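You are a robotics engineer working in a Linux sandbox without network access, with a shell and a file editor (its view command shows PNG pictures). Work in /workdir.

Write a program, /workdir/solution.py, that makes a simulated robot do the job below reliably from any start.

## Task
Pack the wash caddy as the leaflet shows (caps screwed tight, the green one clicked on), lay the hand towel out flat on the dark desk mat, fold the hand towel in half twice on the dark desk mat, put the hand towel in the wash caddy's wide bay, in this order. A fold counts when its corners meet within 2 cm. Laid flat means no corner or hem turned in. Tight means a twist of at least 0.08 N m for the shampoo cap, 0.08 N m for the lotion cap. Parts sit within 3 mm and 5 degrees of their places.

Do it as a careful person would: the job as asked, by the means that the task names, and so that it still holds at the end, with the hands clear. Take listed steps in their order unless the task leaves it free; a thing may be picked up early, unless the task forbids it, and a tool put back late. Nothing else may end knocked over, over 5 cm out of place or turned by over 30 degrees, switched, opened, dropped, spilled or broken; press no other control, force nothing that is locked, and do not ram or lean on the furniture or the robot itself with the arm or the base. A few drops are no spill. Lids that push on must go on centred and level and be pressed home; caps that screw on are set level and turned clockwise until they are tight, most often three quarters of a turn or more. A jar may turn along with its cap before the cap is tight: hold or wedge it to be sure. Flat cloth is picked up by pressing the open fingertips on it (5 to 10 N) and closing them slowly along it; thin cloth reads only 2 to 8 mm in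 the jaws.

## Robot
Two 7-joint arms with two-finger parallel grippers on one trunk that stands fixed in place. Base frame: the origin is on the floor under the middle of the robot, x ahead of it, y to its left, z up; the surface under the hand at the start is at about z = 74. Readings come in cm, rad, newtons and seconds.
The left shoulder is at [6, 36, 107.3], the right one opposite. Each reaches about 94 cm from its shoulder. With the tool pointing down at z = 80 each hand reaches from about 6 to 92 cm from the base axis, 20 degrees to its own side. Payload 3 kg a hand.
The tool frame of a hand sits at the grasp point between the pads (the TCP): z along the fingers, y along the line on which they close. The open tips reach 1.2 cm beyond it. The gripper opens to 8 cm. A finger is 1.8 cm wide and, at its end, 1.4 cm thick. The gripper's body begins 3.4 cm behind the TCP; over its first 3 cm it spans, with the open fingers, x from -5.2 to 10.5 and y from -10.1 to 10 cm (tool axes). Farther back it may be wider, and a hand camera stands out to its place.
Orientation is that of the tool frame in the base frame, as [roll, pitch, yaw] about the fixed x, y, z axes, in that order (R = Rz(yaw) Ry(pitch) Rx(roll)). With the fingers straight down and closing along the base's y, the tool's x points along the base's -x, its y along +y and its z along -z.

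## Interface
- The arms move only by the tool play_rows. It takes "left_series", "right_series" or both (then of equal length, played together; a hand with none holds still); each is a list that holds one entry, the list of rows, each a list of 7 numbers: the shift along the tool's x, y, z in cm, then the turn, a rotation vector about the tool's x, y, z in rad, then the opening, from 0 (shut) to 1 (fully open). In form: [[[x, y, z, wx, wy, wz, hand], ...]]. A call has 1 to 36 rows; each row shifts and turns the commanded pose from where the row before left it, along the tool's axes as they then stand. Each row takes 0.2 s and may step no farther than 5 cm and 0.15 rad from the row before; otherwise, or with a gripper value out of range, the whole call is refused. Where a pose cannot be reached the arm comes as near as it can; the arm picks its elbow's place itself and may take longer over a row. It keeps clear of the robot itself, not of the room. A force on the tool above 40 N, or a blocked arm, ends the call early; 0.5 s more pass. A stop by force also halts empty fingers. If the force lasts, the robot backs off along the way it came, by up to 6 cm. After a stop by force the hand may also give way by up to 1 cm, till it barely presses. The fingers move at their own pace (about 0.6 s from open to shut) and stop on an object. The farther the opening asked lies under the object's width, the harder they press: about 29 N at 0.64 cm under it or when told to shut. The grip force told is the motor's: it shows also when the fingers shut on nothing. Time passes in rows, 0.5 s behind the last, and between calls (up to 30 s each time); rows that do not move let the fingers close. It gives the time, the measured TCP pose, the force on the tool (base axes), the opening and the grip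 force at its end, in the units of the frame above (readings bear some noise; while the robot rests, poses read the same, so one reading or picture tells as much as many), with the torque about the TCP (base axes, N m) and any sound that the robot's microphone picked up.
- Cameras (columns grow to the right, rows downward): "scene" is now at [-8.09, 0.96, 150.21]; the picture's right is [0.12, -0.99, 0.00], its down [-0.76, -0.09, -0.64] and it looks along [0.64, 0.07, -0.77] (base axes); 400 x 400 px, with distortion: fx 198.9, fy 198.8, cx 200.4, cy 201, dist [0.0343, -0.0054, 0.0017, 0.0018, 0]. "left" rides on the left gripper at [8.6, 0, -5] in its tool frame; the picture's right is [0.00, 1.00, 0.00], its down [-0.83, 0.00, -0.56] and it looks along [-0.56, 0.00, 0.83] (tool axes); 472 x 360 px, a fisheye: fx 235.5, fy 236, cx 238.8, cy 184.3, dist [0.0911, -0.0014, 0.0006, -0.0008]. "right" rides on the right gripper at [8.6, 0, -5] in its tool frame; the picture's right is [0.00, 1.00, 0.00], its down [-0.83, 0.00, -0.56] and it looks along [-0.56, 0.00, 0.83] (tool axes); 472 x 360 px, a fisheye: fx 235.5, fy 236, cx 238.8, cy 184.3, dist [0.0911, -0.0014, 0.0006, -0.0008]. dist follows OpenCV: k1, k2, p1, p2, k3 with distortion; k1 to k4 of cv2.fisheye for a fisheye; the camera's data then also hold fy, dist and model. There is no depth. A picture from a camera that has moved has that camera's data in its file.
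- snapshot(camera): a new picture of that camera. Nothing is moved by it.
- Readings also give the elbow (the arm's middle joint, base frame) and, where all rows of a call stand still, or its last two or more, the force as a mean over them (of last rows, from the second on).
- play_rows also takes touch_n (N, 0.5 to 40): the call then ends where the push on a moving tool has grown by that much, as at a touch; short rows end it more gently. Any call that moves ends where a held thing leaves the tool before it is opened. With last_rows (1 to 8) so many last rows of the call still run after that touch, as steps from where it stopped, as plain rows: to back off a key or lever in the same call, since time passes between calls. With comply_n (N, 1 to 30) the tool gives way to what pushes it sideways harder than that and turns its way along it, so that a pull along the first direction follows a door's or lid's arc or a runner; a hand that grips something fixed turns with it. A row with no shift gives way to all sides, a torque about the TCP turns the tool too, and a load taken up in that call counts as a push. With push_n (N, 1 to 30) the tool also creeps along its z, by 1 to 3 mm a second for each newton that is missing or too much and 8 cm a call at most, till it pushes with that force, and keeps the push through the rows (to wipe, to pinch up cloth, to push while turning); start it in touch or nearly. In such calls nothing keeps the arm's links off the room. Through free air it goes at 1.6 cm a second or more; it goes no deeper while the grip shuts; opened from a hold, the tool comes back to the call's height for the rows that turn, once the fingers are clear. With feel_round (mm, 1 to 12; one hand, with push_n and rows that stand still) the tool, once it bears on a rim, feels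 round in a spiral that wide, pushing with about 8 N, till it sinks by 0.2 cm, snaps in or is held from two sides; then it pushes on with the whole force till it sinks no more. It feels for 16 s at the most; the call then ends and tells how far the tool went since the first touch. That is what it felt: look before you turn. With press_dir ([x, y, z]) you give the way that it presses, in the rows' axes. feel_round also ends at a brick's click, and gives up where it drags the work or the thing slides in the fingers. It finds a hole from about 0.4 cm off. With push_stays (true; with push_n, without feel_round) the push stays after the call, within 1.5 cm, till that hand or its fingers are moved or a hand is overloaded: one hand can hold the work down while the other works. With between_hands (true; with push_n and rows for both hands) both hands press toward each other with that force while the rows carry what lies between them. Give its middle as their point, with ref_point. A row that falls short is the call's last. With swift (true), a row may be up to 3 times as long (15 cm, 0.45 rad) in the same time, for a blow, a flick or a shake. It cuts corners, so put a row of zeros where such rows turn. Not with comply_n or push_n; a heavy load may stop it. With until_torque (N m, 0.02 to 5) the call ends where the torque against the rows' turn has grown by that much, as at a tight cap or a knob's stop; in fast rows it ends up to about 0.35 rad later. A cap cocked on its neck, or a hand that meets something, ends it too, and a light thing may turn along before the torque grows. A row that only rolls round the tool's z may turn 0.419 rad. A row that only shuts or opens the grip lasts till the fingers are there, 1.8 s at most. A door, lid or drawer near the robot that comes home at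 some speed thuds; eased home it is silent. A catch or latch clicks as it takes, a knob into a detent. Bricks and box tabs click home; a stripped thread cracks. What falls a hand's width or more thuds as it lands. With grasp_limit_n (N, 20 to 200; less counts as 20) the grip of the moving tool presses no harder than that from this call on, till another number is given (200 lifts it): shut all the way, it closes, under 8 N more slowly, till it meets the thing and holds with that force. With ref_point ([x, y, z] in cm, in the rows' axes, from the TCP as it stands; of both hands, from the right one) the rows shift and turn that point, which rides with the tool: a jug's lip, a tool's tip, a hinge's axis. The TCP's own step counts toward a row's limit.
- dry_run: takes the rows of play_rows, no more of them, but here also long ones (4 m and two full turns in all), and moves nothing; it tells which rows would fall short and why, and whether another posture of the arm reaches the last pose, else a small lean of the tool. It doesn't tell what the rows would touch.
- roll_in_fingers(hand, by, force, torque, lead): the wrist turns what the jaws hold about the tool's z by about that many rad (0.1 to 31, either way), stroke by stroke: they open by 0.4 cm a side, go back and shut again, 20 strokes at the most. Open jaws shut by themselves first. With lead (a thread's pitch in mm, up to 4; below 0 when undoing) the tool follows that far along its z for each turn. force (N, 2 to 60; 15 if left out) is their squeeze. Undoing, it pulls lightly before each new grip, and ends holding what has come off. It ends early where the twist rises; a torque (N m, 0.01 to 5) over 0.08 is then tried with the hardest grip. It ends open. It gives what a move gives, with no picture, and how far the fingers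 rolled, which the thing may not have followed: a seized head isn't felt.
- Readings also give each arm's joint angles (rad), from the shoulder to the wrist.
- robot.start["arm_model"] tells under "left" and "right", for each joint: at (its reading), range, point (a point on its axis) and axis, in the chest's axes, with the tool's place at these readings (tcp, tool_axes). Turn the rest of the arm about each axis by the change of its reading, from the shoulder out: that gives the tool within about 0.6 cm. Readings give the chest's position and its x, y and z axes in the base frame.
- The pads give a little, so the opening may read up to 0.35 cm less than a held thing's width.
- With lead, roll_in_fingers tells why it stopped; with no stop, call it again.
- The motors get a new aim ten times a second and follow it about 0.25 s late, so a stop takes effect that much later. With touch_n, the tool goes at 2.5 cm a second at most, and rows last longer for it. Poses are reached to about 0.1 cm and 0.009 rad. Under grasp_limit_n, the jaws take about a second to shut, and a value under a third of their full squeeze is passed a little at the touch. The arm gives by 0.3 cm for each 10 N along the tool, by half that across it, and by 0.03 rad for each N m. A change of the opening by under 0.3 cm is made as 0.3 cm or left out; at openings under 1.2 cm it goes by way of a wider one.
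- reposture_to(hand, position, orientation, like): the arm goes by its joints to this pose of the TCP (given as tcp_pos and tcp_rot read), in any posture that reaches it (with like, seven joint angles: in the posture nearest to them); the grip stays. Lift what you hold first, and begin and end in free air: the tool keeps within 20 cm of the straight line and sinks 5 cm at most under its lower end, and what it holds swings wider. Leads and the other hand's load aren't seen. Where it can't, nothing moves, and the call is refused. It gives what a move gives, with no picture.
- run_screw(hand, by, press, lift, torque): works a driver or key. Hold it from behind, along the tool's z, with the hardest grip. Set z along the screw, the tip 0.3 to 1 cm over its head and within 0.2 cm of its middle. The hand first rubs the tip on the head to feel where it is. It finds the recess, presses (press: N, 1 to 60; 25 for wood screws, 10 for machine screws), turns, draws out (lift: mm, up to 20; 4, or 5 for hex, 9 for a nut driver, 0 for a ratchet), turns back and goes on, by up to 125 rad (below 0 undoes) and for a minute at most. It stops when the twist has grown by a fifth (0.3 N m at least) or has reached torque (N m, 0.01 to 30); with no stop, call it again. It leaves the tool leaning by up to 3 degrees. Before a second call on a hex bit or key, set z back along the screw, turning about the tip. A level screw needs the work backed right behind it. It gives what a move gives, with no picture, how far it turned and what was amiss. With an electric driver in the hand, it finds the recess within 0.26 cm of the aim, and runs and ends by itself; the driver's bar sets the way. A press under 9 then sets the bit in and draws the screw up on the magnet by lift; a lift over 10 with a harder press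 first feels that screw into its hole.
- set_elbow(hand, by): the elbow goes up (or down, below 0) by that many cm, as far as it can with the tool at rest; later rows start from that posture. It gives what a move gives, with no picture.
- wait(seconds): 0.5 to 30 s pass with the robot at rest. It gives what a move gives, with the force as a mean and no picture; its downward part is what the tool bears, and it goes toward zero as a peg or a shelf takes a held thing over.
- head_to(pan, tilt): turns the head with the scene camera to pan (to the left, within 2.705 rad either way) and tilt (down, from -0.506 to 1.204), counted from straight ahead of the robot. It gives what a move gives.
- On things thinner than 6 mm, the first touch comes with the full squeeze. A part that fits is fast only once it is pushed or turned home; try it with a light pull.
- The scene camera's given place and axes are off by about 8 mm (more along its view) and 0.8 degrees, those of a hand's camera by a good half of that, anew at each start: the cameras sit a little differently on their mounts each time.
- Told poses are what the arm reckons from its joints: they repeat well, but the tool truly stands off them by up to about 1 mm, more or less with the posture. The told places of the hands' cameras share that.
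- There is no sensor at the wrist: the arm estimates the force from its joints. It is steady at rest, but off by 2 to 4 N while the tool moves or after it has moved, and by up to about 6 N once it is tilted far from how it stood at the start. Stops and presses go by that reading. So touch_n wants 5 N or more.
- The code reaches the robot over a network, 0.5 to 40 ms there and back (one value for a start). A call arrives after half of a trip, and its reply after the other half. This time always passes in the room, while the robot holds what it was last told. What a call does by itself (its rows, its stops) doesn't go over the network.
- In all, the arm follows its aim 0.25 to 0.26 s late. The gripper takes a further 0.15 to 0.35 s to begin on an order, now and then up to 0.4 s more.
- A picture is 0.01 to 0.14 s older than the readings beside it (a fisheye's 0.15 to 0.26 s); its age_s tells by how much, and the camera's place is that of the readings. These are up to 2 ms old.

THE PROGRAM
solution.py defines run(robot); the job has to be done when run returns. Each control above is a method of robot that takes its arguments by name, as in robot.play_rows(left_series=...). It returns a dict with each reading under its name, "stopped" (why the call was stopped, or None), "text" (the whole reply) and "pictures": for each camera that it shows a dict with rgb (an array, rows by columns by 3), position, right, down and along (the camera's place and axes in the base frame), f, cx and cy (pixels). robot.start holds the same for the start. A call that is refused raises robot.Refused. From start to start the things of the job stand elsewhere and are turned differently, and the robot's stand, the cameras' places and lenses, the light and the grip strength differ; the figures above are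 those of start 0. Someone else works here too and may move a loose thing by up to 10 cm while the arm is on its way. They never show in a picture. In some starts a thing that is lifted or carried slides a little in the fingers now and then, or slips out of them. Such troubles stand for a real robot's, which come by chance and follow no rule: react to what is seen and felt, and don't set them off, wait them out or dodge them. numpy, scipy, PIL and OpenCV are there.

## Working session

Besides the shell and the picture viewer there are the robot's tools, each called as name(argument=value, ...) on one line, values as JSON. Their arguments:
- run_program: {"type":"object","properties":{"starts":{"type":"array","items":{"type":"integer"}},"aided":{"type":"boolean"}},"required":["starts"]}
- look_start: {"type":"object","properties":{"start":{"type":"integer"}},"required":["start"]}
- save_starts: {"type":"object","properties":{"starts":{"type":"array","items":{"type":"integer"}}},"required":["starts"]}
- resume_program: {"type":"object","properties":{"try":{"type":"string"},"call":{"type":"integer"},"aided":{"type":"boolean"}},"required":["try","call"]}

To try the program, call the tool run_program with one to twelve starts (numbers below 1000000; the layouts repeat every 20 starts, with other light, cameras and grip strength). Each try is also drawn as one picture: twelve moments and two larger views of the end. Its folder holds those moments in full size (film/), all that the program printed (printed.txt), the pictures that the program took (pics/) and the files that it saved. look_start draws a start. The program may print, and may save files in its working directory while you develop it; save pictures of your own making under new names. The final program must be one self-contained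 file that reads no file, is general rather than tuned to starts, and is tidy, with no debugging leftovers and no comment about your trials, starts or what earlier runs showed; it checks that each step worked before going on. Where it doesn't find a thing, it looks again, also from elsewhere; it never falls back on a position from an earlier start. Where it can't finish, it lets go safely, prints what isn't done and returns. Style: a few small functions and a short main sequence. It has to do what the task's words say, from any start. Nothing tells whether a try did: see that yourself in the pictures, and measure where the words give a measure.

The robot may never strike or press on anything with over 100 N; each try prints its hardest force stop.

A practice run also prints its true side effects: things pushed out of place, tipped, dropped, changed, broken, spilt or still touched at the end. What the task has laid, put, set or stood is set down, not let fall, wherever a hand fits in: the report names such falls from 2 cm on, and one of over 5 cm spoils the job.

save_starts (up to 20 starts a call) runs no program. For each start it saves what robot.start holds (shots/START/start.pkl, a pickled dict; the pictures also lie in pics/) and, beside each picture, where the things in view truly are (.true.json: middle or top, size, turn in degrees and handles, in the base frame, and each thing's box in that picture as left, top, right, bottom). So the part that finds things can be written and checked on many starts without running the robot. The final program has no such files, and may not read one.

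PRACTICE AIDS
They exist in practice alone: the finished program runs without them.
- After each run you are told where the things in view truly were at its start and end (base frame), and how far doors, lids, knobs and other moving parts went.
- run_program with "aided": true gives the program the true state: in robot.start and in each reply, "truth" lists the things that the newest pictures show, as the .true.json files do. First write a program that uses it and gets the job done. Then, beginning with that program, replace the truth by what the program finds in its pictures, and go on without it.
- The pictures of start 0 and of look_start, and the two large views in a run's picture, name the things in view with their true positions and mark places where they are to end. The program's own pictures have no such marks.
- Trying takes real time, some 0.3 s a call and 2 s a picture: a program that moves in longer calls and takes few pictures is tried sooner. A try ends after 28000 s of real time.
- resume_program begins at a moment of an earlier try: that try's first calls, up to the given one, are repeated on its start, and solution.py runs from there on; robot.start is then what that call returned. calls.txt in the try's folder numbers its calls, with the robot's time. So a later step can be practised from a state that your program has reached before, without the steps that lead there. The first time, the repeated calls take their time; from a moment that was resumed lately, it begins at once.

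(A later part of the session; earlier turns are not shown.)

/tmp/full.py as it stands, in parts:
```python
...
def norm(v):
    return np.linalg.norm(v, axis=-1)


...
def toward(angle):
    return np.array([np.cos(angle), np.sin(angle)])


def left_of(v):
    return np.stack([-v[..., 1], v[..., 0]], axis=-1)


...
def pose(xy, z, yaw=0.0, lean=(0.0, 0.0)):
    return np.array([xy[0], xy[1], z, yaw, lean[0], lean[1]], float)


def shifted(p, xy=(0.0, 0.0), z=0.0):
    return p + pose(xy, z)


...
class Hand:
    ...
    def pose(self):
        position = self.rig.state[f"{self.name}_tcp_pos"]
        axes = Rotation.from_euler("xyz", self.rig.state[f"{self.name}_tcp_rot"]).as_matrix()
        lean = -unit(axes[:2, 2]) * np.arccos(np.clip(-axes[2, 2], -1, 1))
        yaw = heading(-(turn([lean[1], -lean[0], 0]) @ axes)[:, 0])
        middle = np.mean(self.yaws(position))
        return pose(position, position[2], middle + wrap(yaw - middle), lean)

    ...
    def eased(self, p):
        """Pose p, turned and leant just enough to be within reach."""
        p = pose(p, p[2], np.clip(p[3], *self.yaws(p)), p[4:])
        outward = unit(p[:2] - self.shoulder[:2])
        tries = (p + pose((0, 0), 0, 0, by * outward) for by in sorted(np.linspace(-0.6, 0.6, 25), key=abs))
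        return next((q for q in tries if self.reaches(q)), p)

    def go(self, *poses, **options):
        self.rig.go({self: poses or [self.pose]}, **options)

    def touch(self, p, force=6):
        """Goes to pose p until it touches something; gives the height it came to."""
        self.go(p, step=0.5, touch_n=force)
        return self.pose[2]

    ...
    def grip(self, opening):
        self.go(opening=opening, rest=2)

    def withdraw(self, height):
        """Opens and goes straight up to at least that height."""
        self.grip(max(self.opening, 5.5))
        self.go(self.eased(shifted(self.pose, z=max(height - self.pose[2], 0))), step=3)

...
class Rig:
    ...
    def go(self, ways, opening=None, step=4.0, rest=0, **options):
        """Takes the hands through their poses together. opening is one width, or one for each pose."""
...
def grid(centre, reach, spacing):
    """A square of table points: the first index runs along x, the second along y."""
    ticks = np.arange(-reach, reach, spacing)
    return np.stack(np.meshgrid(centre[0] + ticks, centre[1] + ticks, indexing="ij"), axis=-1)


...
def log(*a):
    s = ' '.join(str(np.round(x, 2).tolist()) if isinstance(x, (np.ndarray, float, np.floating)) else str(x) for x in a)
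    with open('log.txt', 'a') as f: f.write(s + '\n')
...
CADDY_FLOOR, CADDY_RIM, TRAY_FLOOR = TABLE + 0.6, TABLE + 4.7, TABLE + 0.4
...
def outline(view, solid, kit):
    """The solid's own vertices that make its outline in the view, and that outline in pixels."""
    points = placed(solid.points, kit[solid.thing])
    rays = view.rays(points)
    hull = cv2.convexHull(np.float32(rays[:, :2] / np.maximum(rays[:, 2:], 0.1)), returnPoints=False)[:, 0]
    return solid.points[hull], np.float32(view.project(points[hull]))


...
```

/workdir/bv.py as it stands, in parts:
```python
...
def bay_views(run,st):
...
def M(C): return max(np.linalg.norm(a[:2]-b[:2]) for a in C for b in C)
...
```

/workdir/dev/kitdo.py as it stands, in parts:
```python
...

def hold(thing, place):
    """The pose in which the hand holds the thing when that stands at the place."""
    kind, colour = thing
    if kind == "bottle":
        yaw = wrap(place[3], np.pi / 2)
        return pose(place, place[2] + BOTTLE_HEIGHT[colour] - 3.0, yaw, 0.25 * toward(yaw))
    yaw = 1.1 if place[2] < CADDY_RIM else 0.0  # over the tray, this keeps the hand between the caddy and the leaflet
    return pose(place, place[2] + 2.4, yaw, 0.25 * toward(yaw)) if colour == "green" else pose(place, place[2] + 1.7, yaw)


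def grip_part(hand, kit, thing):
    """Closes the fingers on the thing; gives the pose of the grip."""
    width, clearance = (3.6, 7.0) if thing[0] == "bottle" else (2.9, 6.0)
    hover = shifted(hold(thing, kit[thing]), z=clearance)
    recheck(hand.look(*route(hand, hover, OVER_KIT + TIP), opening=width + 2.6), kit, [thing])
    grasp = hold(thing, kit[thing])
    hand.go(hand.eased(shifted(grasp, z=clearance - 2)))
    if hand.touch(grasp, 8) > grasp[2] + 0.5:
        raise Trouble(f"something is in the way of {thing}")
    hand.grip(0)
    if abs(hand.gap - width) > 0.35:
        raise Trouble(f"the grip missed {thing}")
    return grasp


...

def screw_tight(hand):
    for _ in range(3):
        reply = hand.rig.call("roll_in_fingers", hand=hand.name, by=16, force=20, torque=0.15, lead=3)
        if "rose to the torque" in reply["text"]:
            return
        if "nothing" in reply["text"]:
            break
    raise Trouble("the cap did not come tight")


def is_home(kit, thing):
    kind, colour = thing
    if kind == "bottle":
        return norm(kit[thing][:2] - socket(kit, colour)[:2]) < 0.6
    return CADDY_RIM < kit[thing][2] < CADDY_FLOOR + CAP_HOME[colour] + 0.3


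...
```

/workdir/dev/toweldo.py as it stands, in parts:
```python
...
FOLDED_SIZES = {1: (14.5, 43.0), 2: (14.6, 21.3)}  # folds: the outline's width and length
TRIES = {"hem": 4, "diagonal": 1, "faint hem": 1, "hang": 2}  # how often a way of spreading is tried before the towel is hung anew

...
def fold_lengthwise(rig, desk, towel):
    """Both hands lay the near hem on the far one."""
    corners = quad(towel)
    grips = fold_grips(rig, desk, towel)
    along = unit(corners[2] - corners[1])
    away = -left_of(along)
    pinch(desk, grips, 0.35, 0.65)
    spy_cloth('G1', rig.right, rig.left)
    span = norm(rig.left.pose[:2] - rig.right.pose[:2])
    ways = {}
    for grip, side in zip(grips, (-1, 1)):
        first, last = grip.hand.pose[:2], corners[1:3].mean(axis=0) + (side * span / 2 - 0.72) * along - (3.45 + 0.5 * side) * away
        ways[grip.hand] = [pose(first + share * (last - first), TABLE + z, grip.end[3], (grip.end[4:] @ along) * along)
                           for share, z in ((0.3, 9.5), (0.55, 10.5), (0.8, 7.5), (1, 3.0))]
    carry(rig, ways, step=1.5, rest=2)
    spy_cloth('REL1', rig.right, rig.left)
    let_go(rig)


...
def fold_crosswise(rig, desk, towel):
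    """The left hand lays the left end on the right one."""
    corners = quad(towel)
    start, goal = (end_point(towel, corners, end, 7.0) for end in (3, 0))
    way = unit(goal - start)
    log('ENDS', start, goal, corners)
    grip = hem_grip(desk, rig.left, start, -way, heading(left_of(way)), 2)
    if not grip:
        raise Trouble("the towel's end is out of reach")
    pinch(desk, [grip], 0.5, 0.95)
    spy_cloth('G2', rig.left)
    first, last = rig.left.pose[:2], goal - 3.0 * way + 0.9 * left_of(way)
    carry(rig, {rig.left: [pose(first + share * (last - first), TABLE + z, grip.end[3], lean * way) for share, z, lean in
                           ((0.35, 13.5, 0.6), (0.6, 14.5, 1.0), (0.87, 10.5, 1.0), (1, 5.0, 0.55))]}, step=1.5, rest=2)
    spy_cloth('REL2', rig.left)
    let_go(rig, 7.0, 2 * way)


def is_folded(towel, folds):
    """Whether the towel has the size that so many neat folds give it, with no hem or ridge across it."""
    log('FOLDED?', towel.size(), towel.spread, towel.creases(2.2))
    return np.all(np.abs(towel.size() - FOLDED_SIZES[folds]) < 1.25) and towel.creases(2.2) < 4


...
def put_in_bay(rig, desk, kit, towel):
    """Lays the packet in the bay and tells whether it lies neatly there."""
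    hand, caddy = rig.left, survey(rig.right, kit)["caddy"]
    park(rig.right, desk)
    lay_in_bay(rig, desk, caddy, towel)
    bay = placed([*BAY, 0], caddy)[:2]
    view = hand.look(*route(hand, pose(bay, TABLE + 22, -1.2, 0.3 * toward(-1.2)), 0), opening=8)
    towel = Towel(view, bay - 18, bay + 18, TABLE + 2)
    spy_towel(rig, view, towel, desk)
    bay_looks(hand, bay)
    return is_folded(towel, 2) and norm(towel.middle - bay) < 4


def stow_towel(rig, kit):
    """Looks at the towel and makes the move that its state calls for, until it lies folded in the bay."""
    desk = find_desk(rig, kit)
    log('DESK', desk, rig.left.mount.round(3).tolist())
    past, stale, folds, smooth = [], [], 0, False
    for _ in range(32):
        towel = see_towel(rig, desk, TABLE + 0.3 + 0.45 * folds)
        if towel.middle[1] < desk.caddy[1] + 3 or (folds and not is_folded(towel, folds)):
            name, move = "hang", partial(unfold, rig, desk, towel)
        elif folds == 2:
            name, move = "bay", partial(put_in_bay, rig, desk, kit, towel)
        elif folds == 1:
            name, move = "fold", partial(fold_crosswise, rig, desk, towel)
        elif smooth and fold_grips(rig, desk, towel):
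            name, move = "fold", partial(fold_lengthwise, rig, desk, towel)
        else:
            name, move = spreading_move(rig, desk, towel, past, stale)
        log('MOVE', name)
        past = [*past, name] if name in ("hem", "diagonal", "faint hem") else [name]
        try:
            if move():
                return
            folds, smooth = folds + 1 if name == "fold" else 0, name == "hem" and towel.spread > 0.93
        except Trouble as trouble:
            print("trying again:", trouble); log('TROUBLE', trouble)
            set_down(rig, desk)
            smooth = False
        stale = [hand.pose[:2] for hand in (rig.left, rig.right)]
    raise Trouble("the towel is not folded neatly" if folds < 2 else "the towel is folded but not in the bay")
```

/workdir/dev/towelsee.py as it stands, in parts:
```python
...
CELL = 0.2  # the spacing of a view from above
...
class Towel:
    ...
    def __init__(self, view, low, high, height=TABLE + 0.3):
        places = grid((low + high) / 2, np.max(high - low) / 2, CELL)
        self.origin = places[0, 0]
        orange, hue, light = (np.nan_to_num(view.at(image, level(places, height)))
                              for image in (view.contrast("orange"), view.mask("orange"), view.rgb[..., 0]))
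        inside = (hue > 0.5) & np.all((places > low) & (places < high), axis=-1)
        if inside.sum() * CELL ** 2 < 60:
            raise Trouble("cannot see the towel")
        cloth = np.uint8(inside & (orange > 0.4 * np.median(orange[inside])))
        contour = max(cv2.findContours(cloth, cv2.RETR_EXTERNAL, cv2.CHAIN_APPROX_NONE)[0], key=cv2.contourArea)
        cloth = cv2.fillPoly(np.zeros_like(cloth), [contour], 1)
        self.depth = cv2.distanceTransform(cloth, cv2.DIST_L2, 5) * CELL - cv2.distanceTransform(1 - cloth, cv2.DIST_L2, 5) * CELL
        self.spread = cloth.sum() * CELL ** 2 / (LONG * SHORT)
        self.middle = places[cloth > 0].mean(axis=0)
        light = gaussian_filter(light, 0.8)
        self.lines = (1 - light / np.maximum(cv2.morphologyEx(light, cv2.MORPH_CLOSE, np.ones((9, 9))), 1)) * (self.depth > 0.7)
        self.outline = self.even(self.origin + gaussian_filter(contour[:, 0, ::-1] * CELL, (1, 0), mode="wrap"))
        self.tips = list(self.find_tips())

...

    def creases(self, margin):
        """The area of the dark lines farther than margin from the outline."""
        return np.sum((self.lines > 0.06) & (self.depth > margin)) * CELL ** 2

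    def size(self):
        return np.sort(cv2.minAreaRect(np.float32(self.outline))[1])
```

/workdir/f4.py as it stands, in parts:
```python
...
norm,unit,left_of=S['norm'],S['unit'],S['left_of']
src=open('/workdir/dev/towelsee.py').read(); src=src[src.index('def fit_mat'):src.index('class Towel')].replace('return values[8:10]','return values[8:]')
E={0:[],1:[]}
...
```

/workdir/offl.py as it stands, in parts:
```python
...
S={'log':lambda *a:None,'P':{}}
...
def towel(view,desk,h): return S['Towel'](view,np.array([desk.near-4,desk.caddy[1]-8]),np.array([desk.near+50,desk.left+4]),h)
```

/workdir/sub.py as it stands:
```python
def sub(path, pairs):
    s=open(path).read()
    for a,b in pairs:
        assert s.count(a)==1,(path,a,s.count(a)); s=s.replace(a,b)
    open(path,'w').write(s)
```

```bash
cd /workdir && cp dev/kitdo.py dev/kitdo_038.py && cp dev/toweldo.py dev/toweldo_038.py && python3 - <<'E'
from sub import sub
sub('dev/kitdo.py',[
('''def hold(thing, place):
    """The pose in which the hand holds the thing when that stands at the place."""
''','''def hold(thing, place, yaw=0.0):
    """The pose in which the hand holds the thing when that stands at the place; a cap may be held at any yaw."""
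'''),
('''    yaw = 1.1 if place[2] < CADDY_RIM else 0.0  # over the tray, this keeps the hand between the caddy and the leaflet
''',''),
('''    hover = shifted(hold(thing, kit[thing]), z=clearance)
''','''    roomy = kit[thing][2] > CADDY_RIM or (thing[1] == "green" and kit["caddy"][1] - kit[thing][1] > 13.5)
    yaw = 0.0 if roomy else 1.1  # a slanted hand fits between the caddy and the leaflet
    hover = shifted(hold(thing, kit[thing], yaw), z=clearance)
'''),
('''    grasp = hold(thing, kit[thing])
    hand.go(hand.eased(shifted(grasp, z=clearance - 2)))
''','''    grasp = hold(thing, kit[thing], yaw)
    hand.go(hand.eased(shifted(grasp, z=clearance - 2)))
'''),
('''def is_home(kit, thing):
''','''def square_up(hand, kit, colour):
    """Tightening twists the bottle in its socket; the flat pads turn it back."""
    grasp = shifted(hold(("bottle", colour), np.r_[hand.pose[:2], CADDY_FLOOR, kit["caddy"][3]]), z=1.1)
    hand.withdraw(grasp[2] + 5)
    hand.go(shifted(grasp, z=5), opening=6.2)
    if hand.touch(grasp, 8) < grasp[2] + 0.5:
        hand.grip(0)


def is_home(kit, thing):
'''),
('''        screw_tight(hand)

''','''        screw_tight(hand)
        square_up(hand, kit, thing[1])

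'''),
])
sub('dev/towelsee.py',[
('''        places = grid((low + high) / 2, np.max(high - low) / 2, CELL)
        self.origin = places[0, 0]
''','''        self.places = places = grid((low + high) / 2, np.max(high - low) / 2, CELL)
        self.origin = places[0, 0]
'''),
('''    def creases(self, margin):
        """The area of the dark lines farther than margin from the outline."""
        return np.sum((self.lines > 0.06) & (self.depth > margin)) * CELL ** 2
''','''    def creases(self, margin, where=True):
        """The area of the dark lines farther than margin from the outline."""
        return np.sum((self.lines > 0.06) & (self.depth > margin) & where) * CELL ** 2
'''),
])
sub('dev/toweldo.py',[
('(side * span / 2 - 0.72)','(side * span / 2 - 0.65)'),
('+ 0.9 * left_of(way)','+ 0.55 * left_of(way)'),
('''    return is_folded(towel, 2) and norm(towel.middle - bay) < 4
''','''    open_end = (towel.places - towel.middle) @ toward(caddy[3]) < -2.5  # farther on, the pinch may leave a harmless wave
    log('BAY?', towel.size(), towel.creases(2.2), towel.creases(2.2, open_end))
    return (norm(towel.middle - bay) < 4 and np.all(np.abs(towel.size() - BAY_SIZE) < 1.35)
            and towel.creases(2.2, open_end) < 2 and towel.creases(2.2) < 12)
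'''),
('''TRIES = {''','''BAY_SIZE = (15.0, 21.2)  # the packet's outline as it lies in the bay
TRIES = {'''),
('for _ in range(32):','for _ in range(48):'),
])
E
cat > bq2.py <<'E'
import sys,glob,re,numpy as np
from bv import *
rows=[]
for run in sys.argv[1:]:
    for d in sorted(glob.glob(f'runs/{run}_start*')):
        st=d.split('start')[1]
        try: vs=bay_views(run,st)
        except Exception as e: continue
        for n,(v,bay,C,_) in enumerate(vs):
            try: T=S['Towel'](v,bay-18,bay+18,76)
            except Exception as e: continue
            oe=(T.places-T.middle)[...,0]<-2.5
            ok=np.all(np.abs(T.size()-(15,21.2))<1.35) and T.creases(2.2,oe)<2 and T.creases(2.2)<12
            if ok!=(M(C)<=2): print(f'{run}/{st}/{n} M{M(C):.1f} ok{ok} size{T.size().round(1)} c{T.creases(2.2):.1f} oe{T.creases(2.2,oe):.1f}')
E
python3 bq2.py 026 027 028 030 038; cat var.sh; cat clean.py | head -40
```

```text
026/41/0 M2.6 okTrue size[15.2 21. ] c0.0 oe0.0
026/43/0 M9.0 okTrue size[15.1 20.6] c6.2 oe0.0
026/52/0 M2.6 okTrue size[14.6 21.2] c0.0 oe0.0
027/63/0 M1.9 okFalse size[15.8 17.6] c7.6 oe0.0
027/73/0 M1.5 okFalse size[16.1 19.5] c11.2 oe0.0
028/80/0 M1.1 okFalse size[15.2 22.8] c0.0 oe0.0
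028/82/0 M1.1 okFalse size[15.2 22.7] c0.0 oe0.0
028/82/1 M1.2 okFalse size[15.2 23.1] c0.3 oe0.3
028/93/1 M1.8 okFalse size[15.9 21.8] c4.3 oe4.3
#!/bin/bash
# var.sh 'dict' files...
v="$1"; shift; python3 build.py "$@"; python3 - "$v" <<'P'
import sys; s=open('/workdir/solution.py').read().replace('VARIANT',sys.argv[1]); open('/workdir/solution.py','w').write(s)
P
date
# builds the final solution.py from dev/ without the debugging hooks
import re, ast, collections
src='\n\n'.join(open(f'/workdir/dev/{n}.py').read().strip('\n')+'\n' for n in 'base kitsee kitdo towelsee toweldo main'.split())
out=[]
for l in src.split('\n'):
    if re.match(r'\s*(log|spy\w*|bay_looks)\(',l): continue
    out.append(re.sub(r'; log\(.*\)$','',l).rstrip())
src='\n'.join(out)
assert not re.search(r'\b(log|spy\w*|truth|VARIANT)\b',src)
open('/workdir/solution.py','w').write(src)
t=ast.parse(src)
loads=collections.Counter(n.id for n in ast.walk(t) if isinstance(n,ast.Name) and isinstance(n.ctx,ast.Load))+collections.Counter(n.attr for n in ast.walk(t) if isinstance(n,ast.Attribute) and isinstance(n.ctx,ast.Load))
for n in ast.walk(t):
    if isinstance(n,(ast.FunctionDef,ast.ClassDef)) and not loads[n.name] and n.name not in('run','__init__'): print('unused',n.name)
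    if isinstance(n,ast.alias) and not loads[n.asname or n.name]: print('unused import',n.name)
    if isinstance(n,ast.FunctionDef):
        ld={x.id for x in ast.walk(n) if isinstance(x,ast.Name) and isinstance(x.ctx,ast.Load)}
        for x in ast.walk(n):
            v=x.id if isinstance(x,ast.Name) and isinstance(x.ctx,ast.Store) else x.arg if isinstance(x,ast.arg) else None
            if v and v not in ld and v not in('_','self'): print('unused var',n.name,v)
for n in t.body:
    if isinstance(n,ast.Assign):
        for x in ast.walk(n):
            if isinstance(x,ast.Name) and isinstance(x.ctx,ast.Store) and not loads[x.id]: print('unused const',x.id)
print(len(out),'lines; longest',max(map(len,out)))
```

```bash
cd /workdir && python3 clean.py && cp solution.py dev/solution_039.py
```

```text
1153 lines; longest 148
```

run_program(starts=[159,158,146,143,141,142,149,140,145,147,152,154])

```text
start 159: the program ran to its end; ended at 694 s after 260 calls; force stops 0; side effects: none; picture: runs/039_start159/film.png
truly, at the start (base frame, cm): shampoo bottle middle [50.0, -47.8, 79.4], turned -90.0 degrees; lotion bottle middle [67.0, -47.8, 79.4], turned -90.0 degrees; mist bottle middle [58.5, -47.8, 80.2], turned -90.0 degrees; shampoo cap middle [58.5, -54.5, 75.4], turned -90.0 degrees; lotion cap middle [50.0, -54.5, 75.4], turned -90.0 degrees; mist cap middle [67.0, -54.5, 76.2], turned -90.0 degrees; hand towel middle [59.9, 11.5, 76.6], its own corners [[52.3, 21.1, 74.3], [64.6, 18.6, 74.3], [74.5, 7.6, 74.6], [58.3, 18.6, 76.8]], 23% lying open; dark desk mat top [63.5, -11.0, 74.0], turned -90.0 degrees; wash caddy's wide bay top [58.5, -22.4, 74.6], turned -90.0 degrees; wash caddy middle [58.5, -27.0, 76.3], turned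 -90.0 degrees; bottle tray middle [58.5, -51.0, 74.6], turned -90.0 degrees; wash caddy leaflet middle [87.0, -24.2, 87.3], turned -83.0 degrees; socket bar switch middle [98.9, 14.8, 82.1], turned to -6.0 degrees (shut -6.0, open 6.0)
truly, at the end (base frame, cm): shampoo bottle middle [66.7, -36.9, 79.6], turned -91.0 degrees; lotion bottle middle [58.5, -36.9, 79.6], turned -91.0 degrees; mist bottle middle [50.4, -36.9, 80.4], turned -90.0 degrees; shampoo cap middle [66.7, -36.9, 84.0], turned -154.0 degrees; lotion cap middle [58.5, -36.9, 84.0], turned -174.0 degrees; mist cap middle [50.4, -36.9, 84.9], turned -90.0 degrees; hand towel middle [57.9, -22.9, 76.0], its own corners [[49.1, -30.7, 76.3], [49.1, -30.0, 75.8], [50.0, -30.8, 75.4], [50.0, -30.8, 74.9]], 24% lying open; dark desk mat top [63.5, -11.0, 74.0], turned -90.0 degrees; wash caddy's wide bay top [58.5, -22.5, 74.6], turned -90.0 degrees; wash caddy middle [58.5, -27.1, 76.3], turned -90.0 degrees; bottle tray middle [58.5, -51.0, 74.6], turned -90.0 degrees; wash caddy leaflet middle [87.0, -24.2, 87.3], turned -83.0 degrees
truly, parts that move: socket bar switch turns from -6 (shut) to 6 (open) degrees: -6 at the start, -6 to -6 on the way, -6 at the end

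start 158: the program ran to its end; ended at 689 s after 262 calls; force stops 0; side effects: none; picture: runs/039_start158/film.png
truly, at the start (base frame, cm): shampoo bottle middle [45.0, -42.8, 79.4], turned -90.0 degrees; lotion bottle middle [62.0, -42.8, 79.4], turned -90.0 degrees; mist bottle middle [53.5, -42.8, 80.2], turned -90.0 degrees; shampoo cap middle [53.5, -49.5, 75.4], turned -90.0 degrees; lotion cap middle [45.0, -49.5, 75.4], turned -90.0 degrees; mist cap middle [62.0, -49.5, 76.2], turned -90.0 degrees; hand towel middle [54.9, 16.5, 76.6], its own corners [[47.3, 26.1, 74.3], [59.6, 23.6, 74.3], [69.5, 12.6, 74.6], [53.3, 23.6, 76.8]], 23% lying open; dark desk mat top [58.5, -6.0, 74.0], turned -90.0 degrees; wash caddy's wide bay top [53.5, -17.4, 74.6], turned -90.0 degrees; wash caddy middle [53.5, -22.0, 76.3], turned -90.0 degrees; bottle tray middle [53.5, -46.0, 74.6], turned -90.0 degrees
truly, at the end (base frame, cm): shampoo bottle middle [61.7, -32.0, 79.6], turned -90.0 degrees; lotion bottle middle [53.5, -32.0, 79.6], turned -90.0 degrees; mist bottle middle [45.3, -32.0, 80.4], turned -90.0 degrees; shampoo cap middle [61.7, -32.0, 84.0], turned 105.0 degrees; lotion cap middle [53.5, -32.0, 84.0], turned 105.0 degrees; mist cap middle [45.3, -32.0, 84.9], turned -90.0 degrees; hand towel middle [52.4, -18.0, 75.8], its own corners [[43.3, -25.8, 76.0], [43.6, -25.5, 76.6], [43.9, -25.7, 74.9], [43.7, -25.4, 75.4]], 26% lying open; dark desk mat top [58.5, -6.0, 74.0], turned -90.0 degrees; wash caddy's wide bay top [53.5, -17.5, 74.6], turned -90.0 degrees; wash caddy middle [53.5, -22.1, 76.3], turned -90.0 degrees; bottle tray middle [53.5, -46.0, 74.6], turned -90.0 degrees; wash caddy leaflet middle [83.1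, -19.7, 87.3], turned -98.0 degrees
truly, parts that move: socket bar switch turns from -6 (shut) to 6 (open) degrees: -6 at the start, -6 to -6 on the way, -6 at the end

start 146: the program ran to its end; ended at 736 s after 283 calls; force stops 0; side effects: none; picture: runs/039_start146/film.png
truly, at the start (base frame, cm): shampoo bottle middle [35.0, -47.8, 79.4], turned -90.0 degrees; lotion bottle middle [52.0, -47.8, 79.4], turned -90.0 degrees; mist bottle middle [43.5, -47.8, 80.2], turned -90.0 degrees; shampoo cap middle [43.5, -54.5, 75.4], turned -90.0 degrees; lotion cap middle [35.0, -54.5, 75.4], turned -90.0 degrees; mist cap middle [52.0, -54.5, 76.2], turned -90.0 degrees; hand towel middle [44.9, 11.5, 76.6], its own corners [[37.3, 21.1, 74.3], [49.6, 18.6, 74.3], [59.5, 7.6, 74.6], [43.3, 18.6, 76.8]], 23% lying open; dark desk mat top [48.5, -11.0, 74.0], turned -90.0 degrees; wash caddy's wide bay top [43.5, -22.4, 74.6], turned -90.0 degrees; wash caddy middle [43.5, -27.0, 76.3], turned -90.0 degrees; bottle tray middle [43.5, -51.0, 74.6], turned -90.0 degrees; wash caddy leaflet middle [71.5, -25.4, 87.3], turned -92.0 degrees
truly, at the end (base frame, cm): shampoo bottle middle [51.5, -37.0, 79.6], turned -91.0 degrees; lotion bottle middle [43.3, -36.8, 79.6], turned -90.0 degrees; mist bottle middle [35.2, -36.8, 80.4], turned -90.0 degrees; shampoo cap middle [51.5, -37.0, 84.0], turned -154.0 degrees; lotion cap middle [43.3, -36.8, 84.0], turned -153.0 degrees; mist cap middle [35.2, -36.8, 84.9], turned -90.0 degrees; hand towel middle [43.5, -22.7, 75.8], its own corners [[33.1, -29.1, 76.0], [34.5, -29.1, 76.8], [34.0, -29.8, 75.0], [33.9, -29.5, 75.6]], 26% lying open; dark desk mat top [48.5, -11.0, 74.0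], turned -90.0 degrees; wash caddy's wide bay top [43.5, -22.5, 74.6], turned -91.0 degrees; wash caddy middle [43.4, -27.1, 76.3], turned -91.0 degrees; bottle tray middle [43.5, -51.0, 74.6], turned -90.0 degrees; wash caddy leaflet middle [71.5, -25.4, 87.3], turned -92.0 degrees
truly, parts that move: socket bar switch turns from -6 (shut) to 6 (open) degrees: -6 at the start, -6 to -6 on the way, -6 at the end
trying again: the pinch missed the lowest layer

start 143: the program ran to its end; ended at 680 s after 260 calls; force stops 0; side effects: none; picture: runs/039_start143/film.png
truly, at the start (base frame, cm): shampoo bottle middle [45.0, -47.8, 79.4], turned -90.0 degrees; lotion bottle middle [62.0, -47.8, 79.4], turned -90.0 degrees; mist bottle middle [53.5, -47.8, 80.2], turned -90.0 degrees; shampoo cap middle [53.5, -54.5, 75.4], turned -90.0 degrees; lotion cap middle [45.0, -54.5, 75.4], turned -90.0 degrees; mist cap middle [62.0, -54.5, 76.2], turned -90.0 degrees; hand towel middle [54.9, 11.5, 76.6], its own corners [[47.3, 21.1, 74.3], [59.6, 18.6, 74.3], [69.5, 7.6, 74.6], [53.3, 18.6, 76.8]], 23% lying open; dark desk mat top [58.5, -11.0, 74.0], turned -90.0 degrees; wash caddy's wide bay top [53.5, -22.4, 74.6], turned -90.0 degrees; wash caddy middle [53.5, -27.0, 76.3], turned -90.0 degrees; bottle tray middle [53.5, -51.0, 74.6], turned -90.0 degrees; socket bar switch middle [93.9, 14.8, 82.1], turned to -6.0 degrees (shut -6.0, open 6.0)
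truly, at the end (base frame, cm): shampoo bottle middle [61.7, -36.9, 79.6], turned -91.0 degrees; lotion bottle middle [53.5, -36.8, 79.6], turned -93.0 degrees; mist bottle middle [45.3, -36.9, 80.4], turned -90.0 degrees; shampoo cap middle [61.7, -36.9, 84.0], turned -154.0 degrees; lotion cap middle [53.5, -36.8, 84.0], turned -156.0 degrees; mist cap middle [45.3, -36.9, 84.9], turned -90.0 degrees; hand towel middle [51.6, -22.6, 75.9], its own corners [[42.4, -29.9, 76.0], [43.2, -29.7, 77.2], [42.9, -30.8, 74.9], [42.9, -30.0, 75.5]], 26% lying open; dark desk mat top [58.5, -11.0, 74.0], turned -90.0 degrees; wash caddy's wide bay top [53.5, -22.4, 74.6], turned -90.0 degrees; wash caddy middle [53.5, -27.0, 76.3], turned -90.0 degrees; bottle tray middle [53.5, -51.0, 74.6], turned -90.0 degrees; wash caddy leaflet middle [82.9, -26.4, 87.3], turned -93.0 degrees
truly, parts that move: socket bar switch turns from -6 (shut) to 6 (open) degrees: -6 at the start, -6 to -6 on the way, -6 at the end

start 141: the program ran to its end; ended at 945 s after 362 calls; force stops 0; side effects: none; picture: runs/039_start141/film.png
truly, at the start (base frame, cm): shampoo bottle middle [50.0, -42.8, 79.4], turned -90.0 degrees; lotion bottle middle [67.0, -42.8, 79.4], turned -90.0 degrees; mist bottle middle [58.5, -42.8, 80.2], turned -90.0 degrees; shampoo cap middle [58.5, -49.5, 75.4], turned -90.0 degrees; lotion cap middle [50.0, -49.5, 75.4], turned -90.0 degrees; mist cap middle [67.0, -49.5, 76.2], turned -90.0 degrees; hand towel middle [59.9, 16.5, 76.6], its own corners [[52.3, 26.1, 74.3], [64.6, 23.6, 74.3], [74.5, 12.6, 74.6], [58.3, 23.6, 76.8]], 23% lying open; dark desk mat top [63.5, -6.0, 74.0], turned -90.0 degrees; wash caddy's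 wide bay top [58.5, -17.4, 74.6], turned -90.0 degrees; wash caddy middle [58.5, -22.0, 76.3], turned -90.0 degrees; bottle tray middle [58.5, -46.0, 74.6], turned -90.0 degrees
truly, at the end (base frame, cm): shampoo bottle middle [66.5, -32.0, 79.6], turned -91.0 degrees; lotion bottle middle [58.3, -31.8, 79.6], turned -92.0 degrees; mist bottle middle [50.1, -31.6, 80.4], turned -90.0 degrees; shampoo cap middle [66.5, -32.0, 84.0], turned -170.0 degrees; lotion cap middle [58.3, -31.8, 84.0], turned -155.0 degrees; mist cap middle [50.1, -31.6, 84.9], turned -90.0 degrees; hand towel middle [57.8, -17.1, 75.9], its own corners [[49.3, -25.3, 76.6], [48.5, -24.3, 76.1], [49.0, -24.3, 75.5], [49.5, -24.6, 75.1]], 25% lying open; dark desk mat top [63.5, -6.0, 74.0], turned -90.0 degrees; wash caddy's wide bay top [58.6, -17.4, 74.6], turned -91.0 degrees; wash caddy middle [58.5, -22.0, 76.3], turned -91.0 degrees; bottle tray middle [58.5, -46.0, 74.6], turned -90.0 degrees; wash caddy leaflet middle [86.7, -20.3, 87.3], turned -92.0 degrees
truly, parts that move: socket bar switch turns from -6 (shut) to 6 (open) degrees: -6 at the start, -6 to -6 on the way, -6 at the end
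trying again: ('bottle', 'blue') does not go into its socket
trying again: ('bottle', 'blue') does not go into its socket
trying again: the grip missed ('cap', 'pink')
trying again: the pinch got too little or too much cloth

start 142: the program ran to its end; ended at 153 s after 76 calls; force stops 0; side effects: none; picture: runs/039_start142/film.png
truly, at the start (base frame, cm): shampoo bottle middle [45.0, -32.8, 79.4], turned -90.0 degrees; lotion bottle middle [62.0, -32.8, 79.4], turned -90.0 degrees; mist bottle middle [53.5, -32.8, 80.2], turned -90.0 degrees; shampoo cap middle [53.5, -39.5, 75.4], turned -90.0 degrees; lotion cap middle [45.0, -39.5, 75.4], turned -90.0 degrees; mist cap middle [62.0, -39.5, 76.2], turned -90.0 degrees; hand towel middle [54.9, 26.5, 76.6], its own corners [[47.3, 36.1, 74.3], [59.6, 33.6, 74.3], [69.5, 22.6, 74.6], [53.3, 33.6, 76.8]], 23% lying open; dark desk mat top [58.5, 4.0, 74.0], turned -90.0 degrees; wash caddy's wide bay top [53.5, -7.4, 74.6], turned -90.0 degrees; bottle tray middle [53.5, -36.0, 74.6], turned -90.0 degrees; wash caddy middle [53.5, -12.0, 76.3], turned -90.0 degrees; wash caddy leaflet middle [82.3, -11.5, 87.3], turned -92.0 degrees; socket bar switch middle [93.9, 29.8, 82.1], turned to -6.0 degrees (shut -6.0, open 6.0)
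truly, at the end (base frame, cm): shampoo bottle middle [61.6, -21.9, 79.6], turned -90.0 degrees; lotion bottle middle [70.6, -34.4, 76.3], turned -141.0 degrees; mist bottle middle [45.4, -21.9, 80.4], turned -90.0 degrees; shampoo cap middle [53.5, -39.5, 75.4], turned -90.0 degrees; lotion cap middle [45.0, -39.5, 75.4], turned -90.0 degrees; mist cap middle [62.0, -39.5, 76.2], turned -90.0 degrees; hand towel middle [54.9, 26.5, 76.6], its own corners [[47.3, 36.1, 74.3], [59.6, 33.6, 74.3], [69.5, 22.6, 74.6], [53.3, 33.6, 76.8]], 23% lying open; dark desk mat top [58.5, 4.0, 74.0], turned -90.0 degrees; wash caddy's wide bay top [53.5, -7.4, 74.6], turned -90.0 degrees; bottle tray middle [53.5, -36.0, 74.6], turned -90.0 degrees; wash caddy middle [53.5, -12.0, 76.3], turned -90.0 degrees; wash caddy leaflet middle [82.3, -11.5, 87.3], turned -92.0 degrees; socket bar switch middle [93.9, 29.8, 82.1], turned to -6.0 degrees (shut -6.0, open 6.0)
truly, parts that move: socket bar switch turns from -6 (shut) to 6 (open) degrees: -6 at the start, -6 to -6 on the way, -6 at the end
trying again: stopped in row 4 (right hand): the held thing left the tool; the commanded pose is now the measured one
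Not done: packing the caddy, folding the towel and putting it in the bay (cannot find [('bottle', 'blue')] standing upright)

start 149: the program ran to its end; ended at 679 s after 260 calls; force stops 0; side effects: none; picture: runs/039_start149/film.png
truly, at the start (base frame, cm): shampoo bottle middle [35.0, -32.8, 79.4], turned -90.0 degrees; lotion bottle middle [52.0, -32.8, 79.4], turned -90.0 degrees; mist bottle middle [43.5, -32.8, 80.2], turned -90.0 degrees; shampoo cap middle [43.5, -39.5, 75.4], turned -90.0 degrees; lotion cap middle [35.0, -39.5, 75.4], turned -90.0 degrees; mist cap middle [52.0, -39.5, 76.2], turned -90.0 degrees; hand towel middle [44.9, 26.5, 76.6], its own corners [[37.3, 36.1, 74.3], [49.6, 33.6, 74.3], [59.5, 22.6, 74.6], [43.3, 33.6, 76.8]], 23% lying open; dark desk mat top [48.5, 4.0, 74.0], turned -90.0 degrees; wash caddy's wide bay top [43.5, -7.4, 74.6], turned -90.0 degrees; socket bar switch middle [83.9, 29.8, 82.1], turned to -6.0 degrees (shut -6.0, open 6.0); wash caddy leaflet middle [70.5, -13.0, 87.3], turned -90.0 degrees; bottle tray middle [43.5, -36.0, 74.6], turned -90.0 degrees; wash caddy middle [43.5, -12.0, 76.3], turned -90.0 degrees
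truly, at the end (base frame, cm): shampoo bottle middle [51.7, -21.9, 79.6], turned -91.0 degrees; lotion bottle middle [43.4, -21.8, 79.6], turned -90.0 degrees; mist bottle middle [35.4, -21.9, 80.4], turned -90.0 degrees; shampoo cap middle [51.7, -21.9, 84.0], turned -154.0 degrees; lotion cap middle [43.4, -21.8, 84.0], turned -153.0 degrees; mist cap middle [35.4, -21.9, 84.9], turned -90.0 degrees; hand towel middle [41.7, -7.8, 75.8], its own corners [[32.9, -15.3, 76.0], [33.5, -14.9, 76.9], [32.3, -15.8, 74.9], [33.5, -16.2, 75.5]], 26% lying open; dark desk mat top [48.5, 4.0, 74.0], turned -90.0 degrees; wash caddy's wide bay top [43.6, -7.5, 74.6], turned -90.0 degrees; wash caddy middle [43.5, -12.1, 76.3], turned -90.0 degrees; bottle tray middle [43.5, -36.0, 74.6], turned -90.0 degrees; wash caddy leaflet middle [70.5, -13.0, 87.3], turned -90.0 degrees
truly, parts that move: socket bar switch turns from -6 (shut) to 6 (open) degrees: -6 at the start, -6 to -6 on the way, -6 at the end

start 140: the program ran to its end; ended at 1093 s after 420 calls; force stops 0; side effects: none; picture: runs/039_start140/film.png
truly, at the start (base frame, cm): shampoo bottle middle [45.0, -27.8, 79.4], turned -90.0 degrees; lotion bottle middle [62.0, -27.8, 79.4], turned -90.0 degrees; mist bottle middle [53.5, -27.8, 80.2], turned -90.0 degrees; shampoo cap middle [53.5, -34.5, 75.4], turned -90.0 degrees; lotion cap middle [45.0, -34.5, 75.4], turned -90.0 degrees; mist cap middle [62.0, -34.5, 76.2], turned -90.0 degrees; hand towel middle [54.9, 31.5, 76.6], its own corners [[47.3, 41.1, 74.3], [59.6, 38.6, 74.3], [69.5, 27.6, 74.6], [53.3, 38.6, 76.8]], 23% lying open; dark desk mat top [58.5, 9.0, 74.0], turned -90.0 degrees; wash caddy's wide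 bay top [53.5, -2.4, 74.6], turned -90.0 degrees; bottle tray middle [53.5, -31.0, 74.6], turned -90.0 degrees; wash caddy middle [53.5, -7.0, 76.3], turned -90.0 degrees; socket bar switch middle [93.9, 34.8, 82.1], turned to -6.0 degrees (shut -6.0, open 6.0); wash caddy leaflet middle [81.2, -4.0, 87.3], turned -86.0 degrees
truly, at the end (base frame, cm): shampoo bottle middle [61.8, -16.9, 79.6], turned -91.0 degrees; lotion bottle middle [53.5, -16.8, 79.6], turned -92.0 degrees; mist bottle middle [45.3, -16.7, 80.4], turned -90.0 degrees; shampoo cap middle [61.8, -16.9, 84.0], turned -177.0 degrees; lotion cap middle [53.5, -16.8, 84.0], turned -174.0 degrees; mist cap middle [45.3, -16.7, 84.9], turned -90.0 degrees; hand towel middle [52.7, -2.6, 75.8], its own corners [[43.6, -10.1, 76.0], [43.8, -9.7, 76.6], [44.2, -10.4, 74.9], [44.1, -10.3, 75.5]], 26% lying open; dark desk mat top [58.5, 9.0, 74.0], turned -90.0 degrees; wash caddy's wide bay top [53.6, -2.4, 74.6], turned -91.0 degrees; wash caddy middle [53.6, -7.0, 76.3], turned -91.0 degrees; bottle tray middle [53.5, -31.0, 74.6], turned -90.0 degrees; wash caddy leaflet middle [81.2, -4.0, 87.3], turned -86.0 degrees
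truly, parts that move: socket bar switch turns from -6 (shut) to 6 (open) degrees: -6 at the start, -6 to -6 on the way, -6 at the end
trying again: the pinch got too little or too much cloth
trying again: the pinch got too little or too much cloth
trying again: the pinch got too little or too much cloth

start 145: the program ran to its end; ended at 784 s after 296 calls; force stops 1, the hardest at 40 N; side effects: none; picture: runs/039_start145/film.png
truly, at the start (base frame, cm): shampoo bottle middle [45.0, -32.8, 79.4], turned -90.0 degrees; lotion bottle middle [62.0, -32.8, 79.4], turned -90.0 degrees; mist bottle middle [53.5, -32.8, 80.2], turned -90.0 degrees; shampoo cap middle [53.5, -39.5, 75.4], turned -90.0 degrees; lotion cap middle [45.0, -39.5, 75.4], turned -90.0 degrees; mist cap middle [62.0, -39.5, 76.2], turned -90.0 degrees; hand towel middle [54.9, 26.5, 76.6], its own corners [[47.3, 36.1, 74.3], [59.6, 33.6, 74.3], [69.5, 22.6, 74.6], [53.3, 33.6, 76.8]], 23% lying open; dark desk mat top [58.5, 4.0, 74.0], turned -90.0 degrees; wash caddy's wide bay top [53.5, -7.4, 74.6], turned -90.0 degrees; wash caddy leaflet middle [81.5, -9.9, 87.3], turned -86.0 degrees; wash caddy middle [53.5, -12.0, 76.3], turned -90.0 degrees; bottle tray middle [53.5, -36.0, 74.6], turned -90.0 degrees
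truly, at the end (base frame, cm): shampoo bottle middle [61.6, -22.0, 79.6], turned -91.0 degrees; lotion bottle middle [53.5, -21.9, 79.6], turned -90.0 degrees; mist bottle middle [45.3, -21.8, 80.4], turned -91.0 degrees; shampoo cap middle [61.6, -22.0, 84.0], turned -154.0 degrees; lotion cap middle [53.5, -21.9, 84.0], turned 148.0 degrees; mist cap middle [45.3, -21.8, 84.9], turned -90.0 degrees; hand towel middle [52.7, -7.4, 75.8], its own corners [[44.2, -15.1, 76.6], [42.8, -14.2, 76.0], [43.7, -15.1, 75.4], [43.5, -14.2, 74.9]], 26% lying open; dark desk mat top [58.5, 4.0, 74.0], turned -90.0 degrees; wash caddy's wide bay top [53.7, -7.5, 74.6], turned -91.0 degrees; wash caddy middle [53.6, -12.1, 76.3], turned -91.0 degrees; bottle tray middle [53.5, -36.0, 74.6], turned -90.0 degrees; wash caddy leaflet middle [81.5, -9.9, 87.3], turned -86.0 degrees
truly, parts that move: socket bar switch turns from -6 (shut) to 6 (open) degrees: -6 at the start, -6 to -6 on the way, -6 at the end
trying again: the pinch got too little or too much cloth

start 147: the program ran to its end; ended at 684 s after 260 calls; force stops 0; side effects: none; picture: runs/039_start147/film.png
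truly, at the start (base frame, cm): shampoo bottle middle [40.0, -47.8, 79.4], turned -90.0 degrees; lotion bottle middle [57.0, -47.8, 79.4], turned -90.0 degrees; mist bottle middle [48.5, -47.8, 80.2], turned -90.0 degrees; shampoo cap middle [48.5, -54.5, 75.4], turned -90.0 degrees; lotion cap middle [40.0, -54.5, 75.4], turned -90.0 degrees; mist cap middle [57.0, -54.5, 76.2], turned -90.0 degrees; hand towel middle [49.9, 11.5, 76.6], its own corners [[42.3, 21.1, 74.3], [54.6, 18.6, 74.3], [64.5, 7.6, 74.6], [48.3, 18.6, 76.8]], 23% lying open; dark desk mat top [53.5, -11.0, 74.0], turned -90.0 degrees; wash caddy's wide bay top [48.5, -22.4, 74.6], turned -90.0 degrees; wash caddy middle [48.5, -27.0, 76.3], turned -90.0 degrees; wash caddy leaflet middle [75.5, -28.0, 87.3], turned -90.0 degrees; bottle tray middle [48.5, -51.0, 74.6], turned -90.0 degrees
truly, at the end (base frame, cm): shampoo bottle middle [56.7, -36.7, 79.6], turned -91.0 degrees; lotion bottle middle [48.5, -36.7, 79.6], turned -92.0 degrees; mist bottle middle [40.2, -36.6, 80.4], turned -90.0 degrees; shampoo cap middle [56.7, -36.7, 84.0], turned -154.0 degrees; lotion cap middle [48.5, -36.7, 84.0], turned -156.0 degrees; mist cap middle [40.2, -36.6, 84.9], turned -90.0 degrees; hand towel middle [47.5, -22.2, 75.8], its own corners [[37.8, -29.0, 76.0], [38.5, -28.8, 76.7], [37.8, -29.1, 74.9], [38.2, -29.2, 75.5]], 26% lying open; dark desk mat top [53.5, -11.0, 74.0], turned -90.0 degrees; wash caddy's wide bay top [48.5, -22.3, 74.6], turned -90.0 degrees; wash caddy middle [48.5, -26.9, 76.3], turned -90.0 degrees; bottle tray middle [48.5, -51.0, 74.6], turned -90.0 degrees; wash caddy leaflet middle [75.5, -28.0, 87.3], turned -90.0 degrees
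truly, parts that move: socket bar switch turns from -6 (shut) to 6 (open) degrees: -6 at the start, -6 to -6 on the way, -6 at the end

start 152: the program ran to its end; ended at 92 s after 44 calls; force stops 0; side effects: none; picture: runs/039_start152/film.png
truly, at the start (base frame, cm): shampoo bottle middle [40.0, -37.8, 79.4], turned -90.0 degrees; lotion bottle middle [57.0, -37.8, 79.4], turned -90.0 degrees; mist bottle middle [48.5, -37.8, 80.2], turned -90.0 degrees; shampoo cap middle [48.5, -44.5, 75.4], turned -90.0 degrees; lotion cap middle [40.0, -44.5, 75.4], turned -90.0 degrees; mist cap middle [57.0, -44.5, 76.2], turned -90.0 degrees; hand towel middle [49.9, 21.5, 76.6], its own corners [[42.3, 31.1, 74.3], [54.6, 28.6, 74.3], [64.5, 17.6, 74.6], [48.3, 28.6, 76.8]], 23% lying open; dark desk mat top [53.5, -1.0, 74.0], turned -90.0 degrees; wash caddy's wide bay top [48.5, -12.4, 74.6], turned -90.0 degrees; bottle tray middle [48.5, -41.0, 74.6], turned -90.0 degrees; wash caddy middle [48.5, -17.0, 76.3], turned -90.0 degrees; wash caddy leaflet middle [77.9, -14.7, 87.3], turned -93.0 degrees
truly, at the end (base frame, cm): shampoo bottle middle [40.8, -43.7, 76.2], turned 161.0 degrees; lotion bottle middle [57.0, -37.8, 79.4], turned -90.0 degrees; mist bottle middle [48.5, -37.8, 80.2], turned -90.0 degrees; shampoo cap middle [48.5, -44.5, 75.4], turned -90.0 degrees; lotion cap middle [43.5, -46.0, 75.4], turned -96.0 degrees; mist cap middle [57.0, -44.5, 76.2], turned -90.0 degrees; hand towel middle [49.9, 21.5, 76.6], its own corners [[42.3, 31.1, 74.3], [54.6, 28.6, 74.3], [64.5, 17.6, 74.6], [48.3, 28.6, 76.8]], 23% lying open; dark desk mat top [53.5, -1.0, 74.0], turned -90.0 degrees; wash caddy's wide bay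 top [48.5, -12.4, 74.6], turned -90.0 degrees; bottle tray middle [48.5, -41.0, 74.6], turned -90.0 degrees; wash caddy middle [48.5, -17.0, 76.3], turned -90.0 degrees; wash caddy leaflet middle [77.9, -14.7, 87.3], turned -93.0 degrees
trying again: stopped in row 5 (right hand): the held thing left the tool; the commanded pose is now the measured one
Not done: packing the caddy, folding the towel and putting it in the bay (cannot find [('bottle', 'pink')] standing upright)

start 154: the program ran to its end; ended at 721 s after 275 calls; force stops 0; side effects: none; picture: runs/039_start154/film.png
truly, at the start (base frame, cm): shampoo bottle middle [40.0, -37.8, 79.4], turned -90.0 degrees; lotion bottle middle [57.0, -37.8, 79.4], turned -90.0 degrees; mist bottle middle [48.5, -37.8, 80.2], turned -90.0 degrees; shampoo cap middle [48.5, -44.5, 75.4], turned -90.0 degrees; lotion cap middle [40.0, -44.5, 75.4], turned -90.0 degrees; mist cap middle [57.0, -44.5, 76.2], turned -90.0 degrees; hand towel middle [49.9, 21.5, 76.6], its own corners [[42.3, 31.1, 74.3], [54.6, 28.6, 74.3], [64.5, 17.6, 74.6], [48.3, 28.6, 76.8]], 23% lying open; dark desk mat top [53.5, -1.0, 74.0], turned -90.0 degrees; wash caddy's wide bay top [48.5, -12.4, 74.6], turned -90.0 degrees; bottle tray middle [48.5, -41.0, 74.6], turned -90.0 degrees; wash caddy middle [48.5, -17.0, 76.3], turned -90.0 degrees; wash caddy leaflet middle [77.9, -15.3, 87.3], turned -91.0 degrees
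truly, at the end (base frame, cm): shampoo bottle middle [56.3, -27.1, 79.6], turned -91.0 degrees; lotion bottle middle [48.2, -26.9, 79.6], turned -91.0 degrees; mist bottle middle [40.0, -27.0, 80.4], turned -91.0 degrees; shampoo cap middle [56.3, -27.1, 84.0], turned -154.0 degrees; lotion cap middle [48.2, -26.9, 84.0], turned -155.0 degrees; mist cap middle [40.0, -27.0, 84.9], turned -91.0 degrees; hand towel middle [47.1, -13.2, 75.8], its own corners [[37.0, -19.6, 76.0], [38.4, -20.3, 76.6], [37.5, -20.2, 75.0], [37.5, -20.1, 75.7]], 25% lying open; dark desk mat top [53.5, -1.0, 74.0], turned -90.0 degrees; wash caddy's wide bay top [48.4, -12.6, 74.6], turned -91.0 degrees; wash caddy middle [48.4, -17.2, 76.3], turned -91.0 degrees; bottle tray middle [48.5, -41.0, 74.6], turned -90.0 degrees; wash caddy leaflet middle [77.9, -15.3, 87.3], turned -91.0 degrees
truly, parts that move: socket bar switch turns from -6 (shut) to 6 (open) degrees: -6 at the start, -6 to -6 on the way, -6 at the end
trying again: the pinch got too little or too much cloth
```

```bash
cd /workdir; tail -22 runs/039_start152/calls.txt | cut -c1-330; echo; sed -n '50,60p' runs/039_start142/calls.txt | cut -c1-330; ls runs/039_start152/pics runs/039_start152/film
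```

```text
23 42.0 s play_rows
24 42.0 s snapshot
25 46.0 s play_rows
26 46.0 s snapshot
27 49.5 s play_rows
28 49.5 s snapshot
29 53.5 s play_rows
30 53.5 s snapshot
31 57.3 s play_rows
32 57.3 s snapshot
33 62.8 s play_rows
34 62.8 s snapshot
35 68.6 s play_rows
36 68.6 s snapshot
37 75.1 s play_rows
38 75.1 s snapshot
39 84.3 s play_rows
40 84.3 s snapshot
41 89.0 s play_rows
42 89.8 s play_rows
43 90.9 s play_rows
44 91.6 s play_rows

50 96.0 s play_rows
51 96.9 s play_rows
52 98.4 s play_rows
53 100.1 s play_rows
54 100.8 s play_rows
55 104.7 s play_rows
56 104.7 s snapshot
57 108.7 s play_rows
58 108.7 s snapshot
59 112.3 s play_rows
60 112.3 s snapshot
runs/039_start152/film:
00_0s.png
01_0s.png
02_15s.png
03_21s.png
04_28s.png
05_42s.png
06_50s.png
07_63s.png
08_69s.png
09_75s.png
10_90s.png
11_92s.png

runs/039_start152/pics:
000_left.json
000_left.png
000_right.json
000_right.png
000_scene.json
000_scene.png
001_scene.json
001_scene.png
003_right.json
003_right.png
006_right.json
006_right.png
008_right.json
008_right.png
011_right.json
011_right.png
013_right.json
013_right.png
016_right.json
016_right.png
019_right.json
019_right.png
030_right.json
030_right.png
032_right.json
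032_right.png
035_right.json
035_right.png
037_right.json
037_right.png
040_right.json
040_right.png
043_right.json
043_right.png
046_right.json
046_right.png
049_right.json
049_right.png
052_right.json
052_right.png
```

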